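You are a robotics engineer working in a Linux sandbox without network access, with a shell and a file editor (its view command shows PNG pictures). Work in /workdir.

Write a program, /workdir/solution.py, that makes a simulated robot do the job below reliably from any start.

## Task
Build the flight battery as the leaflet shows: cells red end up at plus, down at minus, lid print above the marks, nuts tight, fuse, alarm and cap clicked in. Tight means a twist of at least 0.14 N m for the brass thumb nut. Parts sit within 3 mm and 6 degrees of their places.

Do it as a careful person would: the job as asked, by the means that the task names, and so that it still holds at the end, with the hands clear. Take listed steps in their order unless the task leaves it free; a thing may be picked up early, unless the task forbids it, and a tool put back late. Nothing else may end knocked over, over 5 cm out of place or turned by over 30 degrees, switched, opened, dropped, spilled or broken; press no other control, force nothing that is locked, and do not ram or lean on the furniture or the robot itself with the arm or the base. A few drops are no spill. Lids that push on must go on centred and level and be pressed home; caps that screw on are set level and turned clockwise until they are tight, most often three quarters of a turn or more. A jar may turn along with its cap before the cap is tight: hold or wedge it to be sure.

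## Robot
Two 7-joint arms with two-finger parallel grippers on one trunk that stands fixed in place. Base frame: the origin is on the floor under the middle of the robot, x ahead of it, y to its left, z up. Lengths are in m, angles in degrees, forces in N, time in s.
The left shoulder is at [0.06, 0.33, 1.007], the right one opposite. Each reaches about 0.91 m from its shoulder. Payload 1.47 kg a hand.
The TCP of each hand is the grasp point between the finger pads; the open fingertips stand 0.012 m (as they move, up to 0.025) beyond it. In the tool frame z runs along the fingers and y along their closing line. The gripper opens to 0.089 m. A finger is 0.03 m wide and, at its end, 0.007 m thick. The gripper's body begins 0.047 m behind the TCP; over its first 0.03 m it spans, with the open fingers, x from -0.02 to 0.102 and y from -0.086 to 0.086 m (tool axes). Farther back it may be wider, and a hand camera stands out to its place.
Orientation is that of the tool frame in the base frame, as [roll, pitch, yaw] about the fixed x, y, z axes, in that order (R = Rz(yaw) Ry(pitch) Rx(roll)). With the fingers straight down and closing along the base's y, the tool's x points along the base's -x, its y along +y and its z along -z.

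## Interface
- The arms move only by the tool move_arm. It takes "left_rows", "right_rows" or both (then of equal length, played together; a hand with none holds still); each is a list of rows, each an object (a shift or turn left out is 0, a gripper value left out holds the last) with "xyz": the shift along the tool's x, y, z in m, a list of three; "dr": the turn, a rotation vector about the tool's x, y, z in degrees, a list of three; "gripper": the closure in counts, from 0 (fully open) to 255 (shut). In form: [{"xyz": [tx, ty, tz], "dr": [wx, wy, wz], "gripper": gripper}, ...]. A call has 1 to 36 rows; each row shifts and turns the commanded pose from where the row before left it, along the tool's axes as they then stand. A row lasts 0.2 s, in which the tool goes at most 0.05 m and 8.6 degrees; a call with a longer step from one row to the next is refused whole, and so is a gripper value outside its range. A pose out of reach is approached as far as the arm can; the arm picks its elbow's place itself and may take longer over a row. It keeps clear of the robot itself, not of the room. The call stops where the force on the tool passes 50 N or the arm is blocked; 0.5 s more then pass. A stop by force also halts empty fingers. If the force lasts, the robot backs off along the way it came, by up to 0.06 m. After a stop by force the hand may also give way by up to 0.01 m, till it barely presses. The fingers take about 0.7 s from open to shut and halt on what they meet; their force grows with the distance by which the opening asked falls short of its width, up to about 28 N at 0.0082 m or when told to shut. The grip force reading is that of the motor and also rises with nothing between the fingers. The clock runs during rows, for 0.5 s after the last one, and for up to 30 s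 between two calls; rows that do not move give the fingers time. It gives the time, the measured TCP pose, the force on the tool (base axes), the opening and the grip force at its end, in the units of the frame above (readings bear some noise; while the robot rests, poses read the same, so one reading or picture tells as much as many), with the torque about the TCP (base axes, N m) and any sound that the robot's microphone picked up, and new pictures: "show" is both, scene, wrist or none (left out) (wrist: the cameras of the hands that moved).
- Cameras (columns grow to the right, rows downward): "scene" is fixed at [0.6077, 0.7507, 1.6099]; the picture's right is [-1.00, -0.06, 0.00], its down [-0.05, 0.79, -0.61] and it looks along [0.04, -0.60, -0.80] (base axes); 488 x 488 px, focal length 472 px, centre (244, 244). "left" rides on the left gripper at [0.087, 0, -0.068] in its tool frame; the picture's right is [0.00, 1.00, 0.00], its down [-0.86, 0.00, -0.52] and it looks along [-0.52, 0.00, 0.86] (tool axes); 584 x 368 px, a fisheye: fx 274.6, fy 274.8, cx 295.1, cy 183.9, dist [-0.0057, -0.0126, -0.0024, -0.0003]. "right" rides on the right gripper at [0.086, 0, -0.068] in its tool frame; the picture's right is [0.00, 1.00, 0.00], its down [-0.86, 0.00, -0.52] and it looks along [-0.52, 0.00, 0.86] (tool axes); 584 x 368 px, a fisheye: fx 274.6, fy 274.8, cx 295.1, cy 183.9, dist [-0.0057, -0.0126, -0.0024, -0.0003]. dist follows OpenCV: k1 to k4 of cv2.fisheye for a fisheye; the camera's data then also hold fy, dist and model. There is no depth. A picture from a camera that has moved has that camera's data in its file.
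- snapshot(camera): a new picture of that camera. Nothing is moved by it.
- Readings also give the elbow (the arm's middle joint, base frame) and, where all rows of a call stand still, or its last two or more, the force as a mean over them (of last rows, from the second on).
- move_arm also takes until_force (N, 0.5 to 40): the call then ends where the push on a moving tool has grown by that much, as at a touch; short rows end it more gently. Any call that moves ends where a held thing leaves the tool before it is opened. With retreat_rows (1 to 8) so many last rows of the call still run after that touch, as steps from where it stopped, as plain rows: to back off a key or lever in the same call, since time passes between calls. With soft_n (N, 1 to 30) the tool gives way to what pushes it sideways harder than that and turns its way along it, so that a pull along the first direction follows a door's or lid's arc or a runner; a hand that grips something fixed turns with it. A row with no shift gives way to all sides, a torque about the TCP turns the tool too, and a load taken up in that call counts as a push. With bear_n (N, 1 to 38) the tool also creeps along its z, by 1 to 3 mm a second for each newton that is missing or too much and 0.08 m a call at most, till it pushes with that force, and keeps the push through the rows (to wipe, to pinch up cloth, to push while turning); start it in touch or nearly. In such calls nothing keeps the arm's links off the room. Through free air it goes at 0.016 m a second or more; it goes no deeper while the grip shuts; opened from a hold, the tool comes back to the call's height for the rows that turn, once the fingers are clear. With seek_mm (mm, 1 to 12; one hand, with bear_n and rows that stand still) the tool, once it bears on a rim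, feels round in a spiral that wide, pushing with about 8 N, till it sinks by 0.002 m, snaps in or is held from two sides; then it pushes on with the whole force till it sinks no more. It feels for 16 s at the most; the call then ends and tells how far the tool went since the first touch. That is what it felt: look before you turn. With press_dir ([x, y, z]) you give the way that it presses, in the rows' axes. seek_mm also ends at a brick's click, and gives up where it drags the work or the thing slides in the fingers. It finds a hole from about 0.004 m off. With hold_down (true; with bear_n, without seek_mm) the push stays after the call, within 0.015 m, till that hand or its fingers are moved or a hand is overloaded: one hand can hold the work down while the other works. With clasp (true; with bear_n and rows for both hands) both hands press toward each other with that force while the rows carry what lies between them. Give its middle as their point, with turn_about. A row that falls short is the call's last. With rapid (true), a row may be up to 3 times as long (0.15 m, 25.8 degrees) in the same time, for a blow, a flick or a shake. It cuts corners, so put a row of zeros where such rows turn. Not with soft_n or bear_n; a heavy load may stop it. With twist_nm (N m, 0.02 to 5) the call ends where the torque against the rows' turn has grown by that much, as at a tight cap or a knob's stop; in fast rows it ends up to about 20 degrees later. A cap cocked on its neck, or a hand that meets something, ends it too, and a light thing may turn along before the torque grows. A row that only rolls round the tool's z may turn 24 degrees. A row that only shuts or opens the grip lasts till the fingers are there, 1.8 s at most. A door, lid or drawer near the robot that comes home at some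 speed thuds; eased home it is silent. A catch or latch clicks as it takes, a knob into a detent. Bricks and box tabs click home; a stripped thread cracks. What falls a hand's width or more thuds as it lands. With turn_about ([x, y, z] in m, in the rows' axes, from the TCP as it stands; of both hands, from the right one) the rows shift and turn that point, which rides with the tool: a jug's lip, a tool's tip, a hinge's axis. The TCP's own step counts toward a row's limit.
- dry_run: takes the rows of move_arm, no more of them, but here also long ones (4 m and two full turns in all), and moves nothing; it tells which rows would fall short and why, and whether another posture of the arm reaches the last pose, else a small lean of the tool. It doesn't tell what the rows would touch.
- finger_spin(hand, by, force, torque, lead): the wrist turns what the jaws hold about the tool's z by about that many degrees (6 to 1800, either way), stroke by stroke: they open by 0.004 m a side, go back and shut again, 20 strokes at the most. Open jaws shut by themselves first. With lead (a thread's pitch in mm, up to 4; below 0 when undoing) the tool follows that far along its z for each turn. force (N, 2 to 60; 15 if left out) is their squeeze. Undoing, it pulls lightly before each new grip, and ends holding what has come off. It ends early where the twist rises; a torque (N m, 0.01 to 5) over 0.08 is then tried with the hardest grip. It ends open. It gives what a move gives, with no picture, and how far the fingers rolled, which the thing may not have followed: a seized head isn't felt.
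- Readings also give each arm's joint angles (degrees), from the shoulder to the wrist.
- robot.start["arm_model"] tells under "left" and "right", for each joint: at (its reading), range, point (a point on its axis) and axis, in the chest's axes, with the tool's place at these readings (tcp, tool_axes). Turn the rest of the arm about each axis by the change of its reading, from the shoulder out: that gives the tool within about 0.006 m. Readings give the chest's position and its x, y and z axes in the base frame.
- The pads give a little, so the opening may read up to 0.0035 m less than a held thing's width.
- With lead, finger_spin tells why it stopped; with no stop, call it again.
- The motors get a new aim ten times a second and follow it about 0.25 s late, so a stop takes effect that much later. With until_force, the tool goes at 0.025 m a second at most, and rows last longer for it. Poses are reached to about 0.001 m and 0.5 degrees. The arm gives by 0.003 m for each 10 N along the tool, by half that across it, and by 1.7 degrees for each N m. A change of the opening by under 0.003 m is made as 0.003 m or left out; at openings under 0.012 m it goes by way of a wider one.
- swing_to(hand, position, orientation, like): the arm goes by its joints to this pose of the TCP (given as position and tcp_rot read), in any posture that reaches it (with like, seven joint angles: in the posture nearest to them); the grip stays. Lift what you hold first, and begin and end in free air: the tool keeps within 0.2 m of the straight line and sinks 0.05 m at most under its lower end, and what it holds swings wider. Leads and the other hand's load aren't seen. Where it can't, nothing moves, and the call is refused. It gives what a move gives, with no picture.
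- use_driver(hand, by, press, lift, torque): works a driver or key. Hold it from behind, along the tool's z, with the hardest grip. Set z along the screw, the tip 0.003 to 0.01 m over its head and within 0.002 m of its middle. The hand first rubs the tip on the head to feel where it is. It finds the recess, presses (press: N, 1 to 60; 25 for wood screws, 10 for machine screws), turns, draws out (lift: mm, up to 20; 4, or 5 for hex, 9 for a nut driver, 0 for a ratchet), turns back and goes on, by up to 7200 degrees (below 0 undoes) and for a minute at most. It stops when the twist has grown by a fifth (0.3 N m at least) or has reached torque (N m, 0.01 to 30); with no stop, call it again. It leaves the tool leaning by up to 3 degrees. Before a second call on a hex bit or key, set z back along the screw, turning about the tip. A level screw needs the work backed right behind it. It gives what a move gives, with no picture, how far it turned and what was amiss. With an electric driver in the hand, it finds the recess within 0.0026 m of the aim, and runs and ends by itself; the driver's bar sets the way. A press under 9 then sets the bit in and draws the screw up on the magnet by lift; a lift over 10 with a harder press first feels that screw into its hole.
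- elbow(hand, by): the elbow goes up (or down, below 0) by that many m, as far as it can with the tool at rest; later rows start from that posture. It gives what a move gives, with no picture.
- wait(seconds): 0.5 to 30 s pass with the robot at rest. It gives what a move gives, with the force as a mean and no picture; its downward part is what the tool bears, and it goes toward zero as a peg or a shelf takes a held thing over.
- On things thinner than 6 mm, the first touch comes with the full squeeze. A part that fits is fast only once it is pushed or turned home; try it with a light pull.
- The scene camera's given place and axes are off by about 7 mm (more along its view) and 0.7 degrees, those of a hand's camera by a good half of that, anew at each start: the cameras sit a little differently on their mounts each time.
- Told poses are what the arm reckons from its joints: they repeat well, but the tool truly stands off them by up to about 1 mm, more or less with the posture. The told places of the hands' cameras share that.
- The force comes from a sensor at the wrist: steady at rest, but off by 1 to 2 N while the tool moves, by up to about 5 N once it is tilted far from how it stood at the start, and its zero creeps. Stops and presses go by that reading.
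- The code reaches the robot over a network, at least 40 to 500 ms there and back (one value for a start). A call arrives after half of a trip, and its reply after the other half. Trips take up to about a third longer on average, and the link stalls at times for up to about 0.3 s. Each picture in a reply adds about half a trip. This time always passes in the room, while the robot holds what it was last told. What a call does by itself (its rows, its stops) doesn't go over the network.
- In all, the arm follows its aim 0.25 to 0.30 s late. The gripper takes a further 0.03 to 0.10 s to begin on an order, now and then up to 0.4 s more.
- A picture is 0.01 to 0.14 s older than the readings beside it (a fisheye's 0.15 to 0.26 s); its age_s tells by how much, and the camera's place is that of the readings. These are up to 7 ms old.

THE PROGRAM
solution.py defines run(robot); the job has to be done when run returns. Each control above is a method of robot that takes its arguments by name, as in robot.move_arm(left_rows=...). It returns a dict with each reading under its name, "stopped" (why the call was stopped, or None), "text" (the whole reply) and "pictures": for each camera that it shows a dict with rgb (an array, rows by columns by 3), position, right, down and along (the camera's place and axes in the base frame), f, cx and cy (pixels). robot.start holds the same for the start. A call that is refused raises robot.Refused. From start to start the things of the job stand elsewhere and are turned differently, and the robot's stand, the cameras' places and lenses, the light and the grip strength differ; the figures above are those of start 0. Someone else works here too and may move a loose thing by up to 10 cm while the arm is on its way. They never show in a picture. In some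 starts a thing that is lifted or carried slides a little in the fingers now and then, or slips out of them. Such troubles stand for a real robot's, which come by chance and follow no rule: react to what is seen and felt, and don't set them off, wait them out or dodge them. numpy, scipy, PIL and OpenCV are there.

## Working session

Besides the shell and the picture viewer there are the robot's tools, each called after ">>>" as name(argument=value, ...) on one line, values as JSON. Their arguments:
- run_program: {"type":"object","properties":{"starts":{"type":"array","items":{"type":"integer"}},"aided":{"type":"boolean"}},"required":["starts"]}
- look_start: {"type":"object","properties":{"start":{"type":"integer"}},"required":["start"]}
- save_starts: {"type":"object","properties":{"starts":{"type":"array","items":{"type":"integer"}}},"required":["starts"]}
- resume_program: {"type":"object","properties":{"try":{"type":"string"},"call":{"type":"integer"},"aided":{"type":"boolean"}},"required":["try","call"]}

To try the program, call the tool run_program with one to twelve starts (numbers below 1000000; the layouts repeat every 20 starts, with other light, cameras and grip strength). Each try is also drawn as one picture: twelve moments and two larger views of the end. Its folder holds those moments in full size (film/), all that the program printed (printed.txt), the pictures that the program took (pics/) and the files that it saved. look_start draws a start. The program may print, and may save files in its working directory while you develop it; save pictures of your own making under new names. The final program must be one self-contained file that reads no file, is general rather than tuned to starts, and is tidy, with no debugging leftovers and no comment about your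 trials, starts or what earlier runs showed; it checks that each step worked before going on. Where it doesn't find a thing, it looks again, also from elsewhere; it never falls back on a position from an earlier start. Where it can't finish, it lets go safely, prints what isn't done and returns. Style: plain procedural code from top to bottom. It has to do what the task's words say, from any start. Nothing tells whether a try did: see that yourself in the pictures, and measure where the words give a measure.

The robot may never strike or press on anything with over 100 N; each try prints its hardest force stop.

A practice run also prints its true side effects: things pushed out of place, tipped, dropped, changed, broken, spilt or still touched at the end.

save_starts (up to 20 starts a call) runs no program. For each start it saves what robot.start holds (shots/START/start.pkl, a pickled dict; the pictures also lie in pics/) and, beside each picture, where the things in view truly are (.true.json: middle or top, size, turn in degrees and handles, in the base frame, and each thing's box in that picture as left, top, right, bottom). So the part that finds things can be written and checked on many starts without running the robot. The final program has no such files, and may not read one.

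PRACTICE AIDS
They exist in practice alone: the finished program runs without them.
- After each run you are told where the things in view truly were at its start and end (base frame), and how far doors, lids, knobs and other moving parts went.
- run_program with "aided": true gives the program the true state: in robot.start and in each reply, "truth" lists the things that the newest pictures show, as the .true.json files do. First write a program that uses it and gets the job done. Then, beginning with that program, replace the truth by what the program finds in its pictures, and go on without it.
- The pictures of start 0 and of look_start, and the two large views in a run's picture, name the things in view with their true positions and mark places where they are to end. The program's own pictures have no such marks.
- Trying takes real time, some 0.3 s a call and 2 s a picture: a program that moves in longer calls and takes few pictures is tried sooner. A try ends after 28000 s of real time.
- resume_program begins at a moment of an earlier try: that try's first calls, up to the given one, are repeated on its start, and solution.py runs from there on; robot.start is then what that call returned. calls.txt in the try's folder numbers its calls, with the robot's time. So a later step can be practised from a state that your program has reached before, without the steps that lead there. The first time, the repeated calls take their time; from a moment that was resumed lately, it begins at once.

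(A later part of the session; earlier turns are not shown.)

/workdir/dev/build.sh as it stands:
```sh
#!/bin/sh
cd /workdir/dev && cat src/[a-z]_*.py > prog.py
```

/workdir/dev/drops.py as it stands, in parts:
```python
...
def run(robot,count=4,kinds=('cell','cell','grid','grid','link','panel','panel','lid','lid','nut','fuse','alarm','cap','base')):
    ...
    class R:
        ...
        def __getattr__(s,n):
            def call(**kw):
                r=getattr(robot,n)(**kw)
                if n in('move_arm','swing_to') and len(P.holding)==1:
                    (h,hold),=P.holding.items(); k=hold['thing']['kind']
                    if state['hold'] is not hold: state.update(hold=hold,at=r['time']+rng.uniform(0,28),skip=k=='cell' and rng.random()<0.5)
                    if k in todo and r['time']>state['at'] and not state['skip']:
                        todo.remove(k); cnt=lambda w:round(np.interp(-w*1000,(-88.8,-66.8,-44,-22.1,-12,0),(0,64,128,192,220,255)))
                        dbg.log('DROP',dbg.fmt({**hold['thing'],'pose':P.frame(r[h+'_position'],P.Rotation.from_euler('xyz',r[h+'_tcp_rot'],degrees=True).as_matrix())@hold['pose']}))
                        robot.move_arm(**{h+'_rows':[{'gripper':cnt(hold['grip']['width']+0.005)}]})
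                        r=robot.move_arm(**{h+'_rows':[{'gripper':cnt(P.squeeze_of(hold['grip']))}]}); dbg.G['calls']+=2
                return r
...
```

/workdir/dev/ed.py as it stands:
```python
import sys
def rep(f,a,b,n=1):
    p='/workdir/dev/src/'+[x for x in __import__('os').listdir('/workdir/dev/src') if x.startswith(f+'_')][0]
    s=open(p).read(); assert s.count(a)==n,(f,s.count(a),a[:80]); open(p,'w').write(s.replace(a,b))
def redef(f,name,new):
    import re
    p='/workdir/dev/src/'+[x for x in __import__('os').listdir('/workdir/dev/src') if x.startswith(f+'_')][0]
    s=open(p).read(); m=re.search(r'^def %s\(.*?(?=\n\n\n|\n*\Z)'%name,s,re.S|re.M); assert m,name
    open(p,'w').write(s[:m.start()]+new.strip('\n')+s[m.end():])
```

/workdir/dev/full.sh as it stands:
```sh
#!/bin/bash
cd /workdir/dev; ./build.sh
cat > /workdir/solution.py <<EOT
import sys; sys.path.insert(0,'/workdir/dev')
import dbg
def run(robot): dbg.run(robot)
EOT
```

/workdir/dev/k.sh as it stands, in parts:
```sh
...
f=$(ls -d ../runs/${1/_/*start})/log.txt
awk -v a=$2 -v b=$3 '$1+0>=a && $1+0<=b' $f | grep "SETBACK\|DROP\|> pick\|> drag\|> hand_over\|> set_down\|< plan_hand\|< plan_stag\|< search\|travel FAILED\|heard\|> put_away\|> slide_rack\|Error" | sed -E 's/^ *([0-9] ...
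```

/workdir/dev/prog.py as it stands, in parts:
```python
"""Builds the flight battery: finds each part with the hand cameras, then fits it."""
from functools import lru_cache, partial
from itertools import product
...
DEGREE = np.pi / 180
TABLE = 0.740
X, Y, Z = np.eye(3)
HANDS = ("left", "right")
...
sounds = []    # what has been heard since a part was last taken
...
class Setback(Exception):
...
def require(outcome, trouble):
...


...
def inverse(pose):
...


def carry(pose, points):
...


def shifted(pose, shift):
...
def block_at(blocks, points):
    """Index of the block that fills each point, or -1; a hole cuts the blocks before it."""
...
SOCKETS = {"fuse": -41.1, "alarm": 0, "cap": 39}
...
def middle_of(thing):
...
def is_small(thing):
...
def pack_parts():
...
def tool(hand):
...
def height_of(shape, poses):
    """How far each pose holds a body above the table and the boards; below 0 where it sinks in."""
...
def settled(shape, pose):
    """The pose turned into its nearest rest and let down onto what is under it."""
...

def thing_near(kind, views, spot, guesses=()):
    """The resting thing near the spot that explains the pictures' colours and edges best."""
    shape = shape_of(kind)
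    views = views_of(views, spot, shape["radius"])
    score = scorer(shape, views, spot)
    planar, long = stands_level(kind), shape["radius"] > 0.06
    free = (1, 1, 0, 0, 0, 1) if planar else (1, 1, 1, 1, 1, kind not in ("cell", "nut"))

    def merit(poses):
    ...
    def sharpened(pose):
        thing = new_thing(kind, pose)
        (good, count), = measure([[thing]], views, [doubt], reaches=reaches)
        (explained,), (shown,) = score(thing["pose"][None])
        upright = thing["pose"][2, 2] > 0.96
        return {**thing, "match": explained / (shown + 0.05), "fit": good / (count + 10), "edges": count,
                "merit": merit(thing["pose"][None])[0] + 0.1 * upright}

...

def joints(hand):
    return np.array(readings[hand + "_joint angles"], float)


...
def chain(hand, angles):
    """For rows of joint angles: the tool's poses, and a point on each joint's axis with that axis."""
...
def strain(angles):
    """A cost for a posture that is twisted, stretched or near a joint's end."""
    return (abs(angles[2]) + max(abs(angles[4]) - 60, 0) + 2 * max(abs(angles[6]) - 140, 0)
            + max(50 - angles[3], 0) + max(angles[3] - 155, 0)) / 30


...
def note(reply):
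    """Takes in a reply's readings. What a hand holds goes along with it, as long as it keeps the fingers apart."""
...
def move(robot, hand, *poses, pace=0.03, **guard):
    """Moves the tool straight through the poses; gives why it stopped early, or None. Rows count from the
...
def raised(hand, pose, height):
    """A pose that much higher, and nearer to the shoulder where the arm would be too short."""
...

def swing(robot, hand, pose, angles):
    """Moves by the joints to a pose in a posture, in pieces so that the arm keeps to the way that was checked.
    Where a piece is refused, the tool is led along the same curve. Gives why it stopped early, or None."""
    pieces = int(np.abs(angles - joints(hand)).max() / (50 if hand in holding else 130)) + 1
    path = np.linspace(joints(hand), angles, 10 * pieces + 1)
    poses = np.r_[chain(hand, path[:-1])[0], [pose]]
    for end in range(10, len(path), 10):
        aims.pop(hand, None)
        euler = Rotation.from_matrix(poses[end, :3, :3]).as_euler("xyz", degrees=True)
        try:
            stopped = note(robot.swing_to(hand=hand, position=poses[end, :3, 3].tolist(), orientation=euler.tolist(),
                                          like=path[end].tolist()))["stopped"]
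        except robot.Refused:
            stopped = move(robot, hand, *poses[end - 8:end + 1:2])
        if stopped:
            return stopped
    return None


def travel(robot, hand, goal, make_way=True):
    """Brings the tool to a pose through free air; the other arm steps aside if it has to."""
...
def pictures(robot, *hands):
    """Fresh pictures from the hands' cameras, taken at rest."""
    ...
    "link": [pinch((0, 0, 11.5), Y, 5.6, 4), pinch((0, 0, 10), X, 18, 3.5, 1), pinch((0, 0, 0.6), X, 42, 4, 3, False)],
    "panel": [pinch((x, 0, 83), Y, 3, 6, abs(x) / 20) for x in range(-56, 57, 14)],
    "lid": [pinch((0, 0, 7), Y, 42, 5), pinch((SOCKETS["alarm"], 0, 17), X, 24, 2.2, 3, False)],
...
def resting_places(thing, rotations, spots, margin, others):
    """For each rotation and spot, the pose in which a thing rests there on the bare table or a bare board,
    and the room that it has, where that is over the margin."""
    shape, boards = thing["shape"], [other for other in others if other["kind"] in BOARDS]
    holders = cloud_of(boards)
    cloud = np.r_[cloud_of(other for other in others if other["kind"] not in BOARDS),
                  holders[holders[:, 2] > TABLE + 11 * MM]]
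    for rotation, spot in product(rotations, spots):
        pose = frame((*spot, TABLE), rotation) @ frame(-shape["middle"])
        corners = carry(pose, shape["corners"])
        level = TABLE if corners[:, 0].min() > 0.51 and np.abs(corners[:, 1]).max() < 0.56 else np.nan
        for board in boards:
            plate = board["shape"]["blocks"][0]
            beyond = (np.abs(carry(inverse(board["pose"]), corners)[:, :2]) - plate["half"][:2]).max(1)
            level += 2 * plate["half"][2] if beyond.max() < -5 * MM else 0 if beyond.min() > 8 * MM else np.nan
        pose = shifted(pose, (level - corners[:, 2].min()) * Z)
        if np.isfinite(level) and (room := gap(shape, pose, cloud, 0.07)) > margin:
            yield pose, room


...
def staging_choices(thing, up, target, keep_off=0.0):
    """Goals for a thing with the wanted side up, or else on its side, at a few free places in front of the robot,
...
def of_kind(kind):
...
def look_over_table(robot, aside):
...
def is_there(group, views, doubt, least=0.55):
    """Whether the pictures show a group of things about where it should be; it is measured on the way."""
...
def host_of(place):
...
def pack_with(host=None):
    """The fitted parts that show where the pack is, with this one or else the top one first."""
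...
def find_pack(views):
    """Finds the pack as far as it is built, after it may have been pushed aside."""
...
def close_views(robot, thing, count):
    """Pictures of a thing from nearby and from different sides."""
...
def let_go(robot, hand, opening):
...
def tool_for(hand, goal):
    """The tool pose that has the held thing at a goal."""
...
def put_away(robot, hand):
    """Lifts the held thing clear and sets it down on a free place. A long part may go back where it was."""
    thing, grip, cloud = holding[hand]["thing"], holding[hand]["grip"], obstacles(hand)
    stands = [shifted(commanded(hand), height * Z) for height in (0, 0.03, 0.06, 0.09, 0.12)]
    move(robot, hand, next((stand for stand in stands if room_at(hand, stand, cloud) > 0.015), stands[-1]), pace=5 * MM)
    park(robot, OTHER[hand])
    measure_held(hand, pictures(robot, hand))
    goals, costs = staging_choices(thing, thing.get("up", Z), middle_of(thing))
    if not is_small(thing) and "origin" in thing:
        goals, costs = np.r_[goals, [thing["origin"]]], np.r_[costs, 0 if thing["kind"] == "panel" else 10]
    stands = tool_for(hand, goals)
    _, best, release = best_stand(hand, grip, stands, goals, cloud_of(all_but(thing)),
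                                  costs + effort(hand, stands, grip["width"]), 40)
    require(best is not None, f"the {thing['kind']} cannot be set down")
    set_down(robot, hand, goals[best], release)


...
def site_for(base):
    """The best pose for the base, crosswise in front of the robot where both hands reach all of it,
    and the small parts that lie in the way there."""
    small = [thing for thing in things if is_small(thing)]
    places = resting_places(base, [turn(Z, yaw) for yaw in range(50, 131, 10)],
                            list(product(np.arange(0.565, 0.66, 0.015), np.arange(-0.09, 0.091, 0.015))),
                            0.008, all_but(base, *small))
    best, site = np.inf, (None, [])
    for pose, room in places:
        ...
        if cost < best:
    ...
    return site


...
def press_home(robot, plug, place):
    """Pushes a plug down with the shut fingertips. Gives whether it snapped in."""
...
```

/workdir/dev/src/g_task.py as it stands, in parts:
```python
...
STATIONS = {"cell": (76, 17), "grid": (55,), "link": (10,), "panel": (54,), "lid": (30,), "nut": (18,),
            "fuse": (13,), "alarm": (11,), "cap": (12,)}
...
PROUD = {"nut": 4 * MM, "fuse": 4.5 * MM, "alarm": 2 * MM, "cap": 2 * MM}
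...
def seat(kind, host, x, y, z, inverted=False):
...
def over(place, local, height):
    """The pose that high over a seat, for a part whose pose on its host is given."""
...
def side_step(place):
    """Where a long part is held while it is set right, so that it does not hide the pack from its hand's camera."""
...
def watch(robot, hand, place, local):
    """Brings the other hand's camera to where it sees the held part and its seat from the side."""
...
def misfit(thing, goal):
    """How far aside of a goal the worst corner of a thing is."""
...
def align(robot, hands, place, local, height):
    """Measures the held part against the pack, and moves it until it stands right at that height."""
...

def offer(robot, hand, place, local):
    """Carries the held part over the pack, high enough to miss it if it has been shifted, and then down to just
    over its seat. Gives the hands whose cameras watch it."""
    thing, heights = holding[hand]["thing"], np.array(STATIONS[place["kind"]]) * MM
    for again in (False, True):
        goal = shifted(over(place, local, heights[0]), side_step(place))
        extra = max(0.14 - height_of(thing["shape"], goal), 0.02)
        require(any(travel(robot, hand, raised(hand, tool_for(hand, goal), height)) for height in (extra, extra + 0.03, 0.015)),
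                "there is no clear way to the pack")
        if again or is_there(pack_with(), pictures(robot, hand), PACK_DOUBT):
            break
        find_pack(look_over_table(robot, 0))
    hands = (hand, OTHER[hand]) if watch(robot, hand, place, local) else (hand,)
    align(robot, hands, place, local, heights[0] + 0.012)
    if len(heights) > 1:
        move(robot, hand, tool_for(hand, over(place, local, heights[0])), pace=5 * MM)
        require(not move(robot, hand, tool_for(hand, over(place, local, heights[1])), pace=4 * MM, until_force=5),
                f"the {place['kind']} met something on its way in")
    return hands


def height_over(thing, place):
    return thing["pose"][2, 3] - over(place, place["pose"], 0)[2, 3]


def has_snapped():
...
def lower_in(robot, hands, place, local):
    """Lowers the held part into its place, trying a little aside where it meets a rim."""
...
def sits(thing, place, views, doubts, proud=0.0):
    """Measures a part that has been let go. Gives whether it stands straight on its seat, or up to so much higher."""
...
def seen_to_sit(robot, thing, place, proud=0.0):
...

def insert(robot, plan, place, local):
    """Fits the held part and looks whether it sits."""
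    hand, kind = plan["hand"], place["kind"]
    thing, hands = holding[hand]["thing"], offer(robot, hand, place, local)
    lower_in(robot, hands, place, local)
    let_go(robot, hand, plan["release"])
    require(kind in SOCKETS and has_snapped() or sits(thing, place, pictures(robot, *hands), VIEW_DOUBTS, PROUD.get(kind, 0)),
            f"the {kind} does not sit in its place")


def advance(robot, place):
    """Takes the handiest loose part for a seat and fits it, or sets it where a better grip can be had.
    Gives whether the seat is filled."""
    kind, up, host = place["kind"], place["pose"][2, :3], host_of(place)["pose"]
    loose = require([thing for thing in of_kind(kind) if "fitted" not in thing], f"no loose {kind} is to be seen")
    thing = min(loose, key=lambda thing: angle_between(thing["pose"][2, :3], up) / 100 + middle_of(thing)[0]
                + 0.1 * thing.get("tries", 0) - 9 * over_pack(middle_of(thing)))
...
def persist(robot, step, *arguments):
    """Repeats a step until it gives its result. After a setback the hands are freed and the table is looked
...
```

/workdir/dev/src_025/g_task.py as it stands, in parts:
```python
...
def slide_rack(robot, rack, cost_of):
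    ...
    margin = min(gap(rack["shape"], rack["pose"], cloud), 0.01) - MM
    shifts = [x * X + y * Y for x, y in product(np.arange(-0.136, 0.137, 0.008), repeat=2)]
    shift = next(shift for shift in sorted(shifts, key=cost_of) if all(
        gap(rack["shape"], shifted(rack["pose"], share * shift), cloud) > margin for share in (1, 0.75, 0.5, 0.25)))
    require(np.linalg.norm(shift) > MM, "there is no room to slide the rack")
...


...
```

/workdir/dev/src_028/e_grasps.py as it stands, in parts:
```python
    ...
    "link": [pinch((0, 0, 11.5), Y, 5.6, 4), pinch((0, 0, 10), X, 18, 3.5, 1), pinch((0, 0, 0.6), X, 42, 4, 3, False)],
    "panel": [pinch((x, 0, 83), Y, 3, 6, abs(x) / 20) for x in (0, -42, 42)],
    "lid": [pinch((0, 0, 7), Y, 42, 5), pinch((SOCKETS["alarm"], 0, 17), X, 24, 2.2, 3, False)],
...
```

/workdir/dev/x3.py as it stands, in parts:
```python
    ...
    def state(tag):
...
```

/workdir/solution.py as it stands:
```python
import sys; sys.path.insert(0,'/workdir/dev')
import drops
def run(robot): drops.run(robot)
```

```bash
kill -- -$(cat /tmp/bash_jobs.1000/575cf4a464e3/pid) 2>/dev/null; cd /workdir/dev; python3 - <<'E'
from ed import *
rep('e','abs(x) / 20) for x in range(-56, 57, 14)]','abs(x) / 20) for x in (0, -42, 42)]')
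# bent wrist
rep('d','''            + max(50 - angles[3], 0) + max(angles[3] - 155, 0)) / 30''','''            + max(50 - angles[3], 0) + max(angles[3] - 155, 0) + max(BENT_BACK - angles[5], 0) / 2) / 30''')
rep('d','''def joints(hand):''','''BENT_BACK = -30  # the sixth joint's angle beyond which the wrist counts as bent far back


def joints(hand):''')
redef('d','swing','''
def swing(robot, hand, pose, angles):
    """Moves by the joints to a pose in a posture, in pieces so that the arm keeps to the way that was checked.
    Where a piece is refused, or might be swung in another posture, the tool is led along the same curve.
    Gives why it stopped early, or None."""
    pieces = int(np.abs(angles - joints(hand)).max() / (50 if hand in holding else 130)) + 1
    path = np.linspace(joints(hand), angles, 10 * pieces + 1)
    poses = np.r_[chain(hand, path[:-1])[0], [pose]]
    for end in range(10, len(path), 10):
        reply, euler = None, Rotation.from_matrix(poses[end, :3, :3]).as_euler("xyz", degrees=True)
        aims.pop(hand, None)
        if path[end, 5] > BENT_BACK:
            with suppress(robot.Refused):
                reply = note(robot.swing_to(hand=hand, position=poses[end, :3, 3].tolist(), orientation=euler.tolist(),
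                                            like=path[end].tolist()))
        if stopped := reply["stopped"] if reply else move(robot, hand, *poses[end - 9:end + 1]):
            return stopped
    return None
''')
rep('a','from functools import','from contextlib import suppress\nfrom functools import')
# intersections
rep('c','''                "merit": merit(thing["pose"][None])[0] + 0.1 * upright}''','''                "merit": merit(thing["pose"][None])[0] + 0.1 * upright - 3 * overlap(thing)}''')
rep('c','''def thing_near(kind''','''def overlap(thing):
    """The share of a thing's surface that lies well inside the known things."""
    skin = carry(thing["pose"], thing["shape"]["skin"])
    inside = np.zeros(len(skin), bool)
    for other in things:
        points, blocks = carry(inverse(other["pose"]), skin), other["shape"]["blocks"]
        if np.linalg.norm(middle_of(other) - middle_of(thing)) < other["shape"]["radius"] + thing["shape"]["radius"]:
            inside |= (block_at(blocks, points[:, None] + 2 * MM * AXES) >= 0).all(1)
    return inside.mean()


def thing_near(kind''')
# put away
rep('f','''    goals, costs = staging_choices(thing, thing.get("up", Z), middle_of(thing))
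    if not is_small(thing) and "origin" in thing:
        goals, costs = np.r_[goals, [thing["origin"]]], np.r_[costs, 0 if thing["kind"] == "panel" else 10]
''','''    goals, costs = staging_choices(thing, thing.get("up", Z), middle_of(thing))
    if not is_small(thing) and "origin" in thing:
        as_it_lay, more_costs = staging_choices(thing, settled(thing["shape"], thing["origin"])[2, :3], middle_of(thing))
        goals = np.r_[goals, as_it_lay, [thing["origin"]]]
        costs = np.r_[costs, more_costs + 10, 0 if thing["kind"] == "panel" else 10]
''')
# drag keeps off the edge
rep('f','''    shifts = [x * X + y * Y for x, y in product(np.arange(-0.136, 0.137, 0.008), repeat=2)]
''','''    shifts = [x * X + y * Y for x, y in product(np.arange(-0.136, 0.137, 0.008), repeat=2)
              if x > min(FRONT + 0.03 - middle_of(thing)[0], -MM)]
''')
rep('a','TABLE = 0.740\n','TABLE = 0.740  # its height\nFRONT = 0.51   # the least x that is safely on it\n')
rep('e','corners[:, 0].min() > 0.51','corners[:, 0].min() > FRONT')
# waiting pose
redef('g','offer','''
def offer(robot, hand, place, local):
    """Carries the held part to the pack, high enough to miss it if it has been shifted, and then down to just
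    over its seat. Gives the hands whose cameras watch it."""
    thing, heights = holding[hand]["thing"], np.array(STATIONS[place["kind"]]) * MM
    for again in (False, True):
        goal = shifted(over(place, local, heights[0]), side_step(place))
        extra = max(0.14 - height_of(thing["shape"], goal), 0.02)
        behind = max(host_of(place)["pose"][0, 3] + 0.04 - goal[0, 3], 0) * X * (place["kind"] == "panel")
        stand = tool_for(hand, goal)
        require(any(travel(robot, hand, raised(hand, shifted(stand, shift), height))
                    for shift, height in ((behind, extra), (0, extra), (0, extra + 0.03), (0, 0.015))),
                "there is no clear way to the pack")
        if again or is_there(pack_with(), pictures(robot, hand), PACK_DOUBT):
            break
        find_pack(look_over_table(robot, 0))
    move(robot, hand, shifted(stand, (tool(hand)[2, 3] - stand[2, 3]) * Z))
    hands = (hand, OTHER[hand]) if watch(robot, hand, place, local) else (hand,)
    align(robot, hands, place, local, heights[0] + 0.012)
    if len(heights) > 1:
        move(robot, hand, tool_for(hand, over(place, local, heights[0])), pace=5 * MM)
        require(not move(robot, hand, tool_for(hand, over(place, local, heights[1])), pace=4 * MM, until_force=5),
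                f"the {place['kind']} met something on its way in")
    return hands
''')
rep('g','''    move(robot, hand, shifted(stand, (tool(hand)[2, 3] - stand[2, 3]) * Z))
''','''    if behind.any():
        move(robot, hand, shifted(stand, (tool(hand)[2, 3] - stand[2, 3]) * Z))
''')
redef('g','insert','''
def insert(robot, plan, place, local):
    """Fits the held part and looks whether it sits. One that slips out over its seat is looked for there first."""
    hand, kind = plan["hand"], place["kind"]
    thing = holding[hand]["thing"]
    try:
        hands = offer(robot, hand, place, local)
        lower_in(robot, hands, place, local)
    except Setback:
        if hand not in holding and misfit(thing, over(place, local, 0)) < 8 * MM:
            things.append({**thing, "pose": over(place, local, PROUD.get(kind, 0))})
        raise
    let_go(robot, hand, plan["release"])
    require(kind in SOCKETS and has_snapped() or sits(thing, place, pictures(robot, *hands), VIEW_DOUBTS, PROUD.get(kind, 0)),
            f"the {kind} does not sit in its place")
''')
redef('g','build','''
def check_plugs(robot):
    """Gives the plugs that are not seen to be home; they count as loose again."""
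    lid, = of_kind("lid")
    views, plugs = close_views(robot, lid, 2), [thing for thing in pack_parts() if thing["kind"] in SOCKETS]
    for plug in plugs:
        if not (sits(plug, plug["fitted"], views, LOOSE_DOUBTS) or seen_to_sit(robot, plug, plug["fitted"])):
            del plug["fitted"]
    return True


def build(robot, seats):
    last_nut = [place for place in seats if place["kind"] == "nut"][-1]
    for _ in range(3):
        for place in unfilled(seats):
            persist(robot, advance, place)
            if place is last_nut:
                persist(robot, tighten_nuts)
        persist(robot, put_rack_back)
        persist(robot, check_plugs)
    require(not unfilled(seats), "a plug does not stay in")
''')
E
grep -n "def build" -B14 -A14 src/g_task.py | head -5; ./c.sh 031_307 0 9999 200 | grep -i -B3 -A3 "pop" | head -20; grep -h "heard" ../runs/031*/log.txt ../runs/025*/log.txt | sed -E 's/.*heard/heard/' | sort | uniq -c
```

```text
456-            take_stock(robot, aside)
457-    return True
458-
459-
460-def check_plugs(robot):
1483 . right [626.6 -114. 774.5] F [-0.3,0.5,-0.6] w40.0 
1484 . right [626.7 -114. 774.8] F [-0.1,0.4,-0.5] w24.0 
1484 < grasp = None 
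1490 . swing_to right [606.3 26.6 948.6] F [0.1,0.9,-0.9] w24.0 heard: pop
1499 m229 alarm 196/339 d[-1.12 -1.39 -0.93] r[-1. 1.2 0.1]; lid 344/390 d[-0.9 0.47 -0.85] r[-0. -0. 0.2]
1499 m230 alarm 215/342 d[-0.24 -0.56 -0.76] r[-1.2 1.2 0.1]; lid 343/390 d[-0.94 0.44 -0.83] r[-0. -0. 0.2]
1503 m231 alarm 201/320 d[-0.1 -0.22 -0.43] r[-0.2 0. -0.]; lid 328/380 d[0. 0.03 -0.74] r[-0. 0. -0.1]
      1 heard: pop
     21 heard: snap
      4 heard: thud
      1 heard: thud | 
      1 heard: thud, thud, thud
```

```bash
cd /workdir/dev; python3 - <<'E'
from ed import *
redef('g','check_plugs','''
def check_plug(robot, plug):
    """Gives whether a plug is seen to be home still, if need be after another push."""
    if seen_to_sit(robot, plug, plug["fitted"]):
        return True
    sounds.clear()
    return press_home(robot, plug, plug["fitted"])
''')
redef('g','build','''
def build(robot, seats):
    last_nut = [place for place in seats if place["kind"] == "nut"][-1]
    for place in seats:
        if not any(thing.get("fitted") is place for thing in things):
            persist(robot, advance, place)
            if place is last_nut:
                persist(robot, tighten_nuts)
    persist(robot, put_rack_back)
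    for kind in SOCKETS:
        persist(robot, check_plug, *of_kind(kind))
''')
s=open('drops.py').read()
s=s.replace("rng.uniform(0,28)","rng.uniform(0,11)").replace("if k in todo and r['time']>state['at'] and","if k in todo and state['at']<r['time']<state['at']+8 and 'gripper' not in str(kw) and")
open('drops.py','w').write(s)
E
sed -i 's/$/ check_plug -seen_to_sit/' trace.txt; ./build.sh; export OMP_NUM_THREADS=1 OPENBLAS_NUM_THREADS=1; (python3 t9.py "range(0,20,2)" > /tmp/o1 2>&1 & python3 t9.py "range(1,20,2)" > /tmp/o2 2>&1; wait); cat /tmp/o1 /tmp/o2 | sed 's/ lean//g; s/ open [0-9/]*//g' | cut -c1-150 | grep -v "^[0-9]" | grep -v "^ *$" | grep "base\|NONE\|clear\|cell\|grid\|lid\|panel"; grep -c STAGE /tmp/o1 /tmp/o2
```

```text
   base [0.61 0.  ] yaw 89 t21 l c0.8 Y 0>0
   panel(0.78,0.25,1) STAGE NONE 1s
   clear alarm t41 r c12.5 X 2>0
   base [0.61 0.  ] yaw 89 t63 l c1.1 Y 0>0
   panel(0.80,0.31,1) STAGE NONE 1s
   base [0.62 0.05] yaw 89 t85 l c1.8 Y 0>0
   panel(0.80,0.26,1) STAGE NONE 1s
   base [0.62 0.02] yaw 89 t21 l c0.8 Y 0>0
   panel(0.82,0.29,179) STAGE NONE 1s
   base [0.56 0.03] yaw 69 t18 l c0.8 Y 0>0
   panel(0.78,0.38,1) STAGE NONE 1s
   panel(0.85,0.39,178) STAGE NONE 1s
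   base [ 0.6  -0.02] yaw 79 t75 l c1.8 Y 0>0
   panel(0.84,0.27,2) STAGE NONE 1s
   base [0.61 0.09] yaw 129 t45 l c1.1 Y 6>6
   grid(0.75,-0.13,1) STAGE t36 l c5.3 X 28>29 @[0.73 0.12] t0 l c0.9 Y 6>6 11s
   panel(0.80,0.33,1) STAGE NONE 1s
   base [0.58 0.02] yaw 89 t1 r c0.8 Y 0>0
   panel(0.84,0.36,0) STAGE NONE 1s
   base [0.61 0.  ] yaw 89 t14 r c0.8 Y 0>0
   panel(0.82,0.23,1) STAGE NONE 1s
   clear link t20 r c1.5 Y 6>6
   base [0.6  0.02] yaw 49 t68 l c1.0 Y 6>6
   panel(0.82,0.37,0) STAGE NONE 1s
   base [0.61 0.02] yaw 89 t31 l c0.8 Y 0>0
   panel(0.81,0.27,1) STAGE NONE 3s
   clear cell t24 l c1.2 Y 5>5
   base [0.64 0.02] yaw 89 t86 r c2.5 Y 11>12
   panel(0.80,0.24,178) STAGE NONE 1s
   base [0.61 0.  ] yaw 69 t77 r c1.5 Y 0>0
   panel(0.85,0.33,0) STAGE NONE 1s
   base [0.66 0.03] yaw 109 t66 l c1.0 Y 6>6
   cell(0.57,0.41,89) t134 l c8.1 Y 17>71 5s
   panel(0.79,0.32,1) STAGE NONE 1s
   panel(0.86,0.32,0) STAGE NONE 1s
   lid(0.82,-0.20,0) STAGE t11 r c6.6 X 24>23 @[0.55 0.09] t159 l c8.4 Y 59>60 3s
   base [0.61 0.  ] yaw 89 t45 l c0.9 Y 0>0
   panel(0.84,0.33,1) STAGE NONE 1s
   clear alarm t45 r c13.5 X 15>12
   base [ 0.62 -0.04] yaw 89 t77 r c1.7 Y 5>6
   panel(0.78,0.18,178) STAGE NONE 1s
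   base [0.61 0.02] yaw 89 t18 l c0.8 Y 0>0
   panel(0.78,0.36,0) STAGE NONE 1s
   panel(0.85,0.36,0) STAGE NONE 1s
   base [0.61 0.03] yaw 89 t80 r c1.3 Y 0>0
   cell(0.51,0.33,90) t150 l c8.1 Y 15>90 15s
   panel(0.84,0.31,0) STAGE NONE 1s
   base [0.61 0.  ] yaw 89 t0 r c0.8 Y 0>0
   panel(0.76,0.24,1) STAGE NONE 1s
   panel(0.83,0.23,0) STAGE NONE 1s
   base [0.61 0.  ] yaw 89 t58 r c1.0 Y 0>0
   panel(0.76,0.26,2) STAGE NONE 1s
   panel(0.83,0.25,2) STAGE NONE 1s
/tmp/o1:23
/tmp/o2:24
```

```bash
cd /workdir/dev; python3 - <<'E'
from ed import *
rep('g','np.arange(0.565, 0.66, 0.015)','np.arange(0.565, 0.63, 0.015)')
E
./build.sh; export OMP_NUM_THREADS=1 OPENBLAS_NUM_THREADS=1; (python3 t9.py "(7,3)" > /tmp/o1 2>&1 & python3 t9.py "(12,8)" > /tmp/o2 2>&1; wait); cat /tmp/o1 /tmp/o2 | sed 's/ lean//g; s/ open [0-9/]*//g' | cut -c1-150; grep -h "site_for" ../runs/025_start2{27,32}/log.txt | cut -c1-200
```

```text
7 60s c10 c25 c20 c25 c111 c25 g28 l30 l70 l132 ppanel(0.79,0.32,1) ppanel(0.86,0.32,0) l179 n6 n5 f104 a172 c90 
   clear link t16 l c1.6 Y 0>0
   base [0.61 0.  ] yaw 129 t46 l c0.9 Y 0>0
   cell(0.57,0.41,89) t111 l c7.1 Y 41>48 5s
   link(0.55,-0.10,111) STAGE t34 l c14.9 X 11>12 @[0.59 0.18] t132 l c10.0 X 6>84 7s
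   panel(0.79,0.32,1) STAGE NONE 3s
   panel(0.86,0.32,0) STAGE NONE 1s
   alarm(0.61,-0.11,91) STAGE t147 r c14.1 Z 1>0 @[ 0.56 -0.09] t172 l c6.0 X 47>42 10s
3 35s c0 c30 c30 c30 c15 c30 g0 l58 l88 l52 p1 ppanel(0.80,0.24,178) l179 n30 n0 f123 a112 c94 
   clear cell t24 l c1.2 Y 5>5
   base [0.62 0.02] yaw 89 t86 r c2.5 Y 11>12
   panel(0.80,0.24,178) STAGE NONE 1s
   nut(0.53,-0.26,152) STAGE t99 r c15.9 Y 56>6 @[ 0.56 -0.21] STAGE t120 r c7.2 Y 18>60 @[0.55 0.09] t0 l c1.5 Y 0>0 9s
   cap(0.65,-0.34,83) t94 r c9.7 X 15>83 3s
12 67s c35 c25 c20 c25 c35 c10 g0 l32 l77 l29 p55 ppanel(0.80,0.33,1) l0 n11 n24 f102 a98 c179 
   base [0.61 0.09] yaw 129 t45 l c1.1 Y 6>6
   grid(0.75,-0.13,1) STAGE t36 l c5.3 X 28>29 @[0.73 0.12] t0 l c0.9 Y 6>6 13s
   panel(0.80,0.33,1) STAGE NONE 1s
   cap(0.61,-0.12,90) t179 l c7.2 X 54>36 6s
8 35s c10 c10 c5 c20 c10 c20 g18 l79 l2 l55 ppanel(0.78,0.38,1) ppanel(0.85,0.39,178) l179 n25 n20 f145 a20 c110 
   base [0.56 0.03] yaw 69 t18 l c0.8 Y 0>0
   panel(0.78,0.38,1) STAGE NONE 1s
   panel(0.85,0.39,178) STAGE NONE 1s
   nut(0.61,-0.07,151) STAGE t97 l c17.4 Y 37>30 @[0.59 0.21] STAGE t78 l c7.1 Y 60>18 @[0.55 0.24] t20 l c0.1 Y 0>0 12s
   fuse(0.65,-0.29,111) STAGE t84 r c15.2 X 13>24 @[ 0.59 -0.33] t145 r c7.3 X 0>89 10s
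   cap(0.65,-0.16,87) t110 r c8.6 X 3>89 2sgrep: ../runs/025_start227/log.txt: No such file or directory
grep: ../runs/025_start232/log.txt: No such file or directory
```

```bash
cd /workdir/dev; ./full.sh
```

```text
(no output)
```

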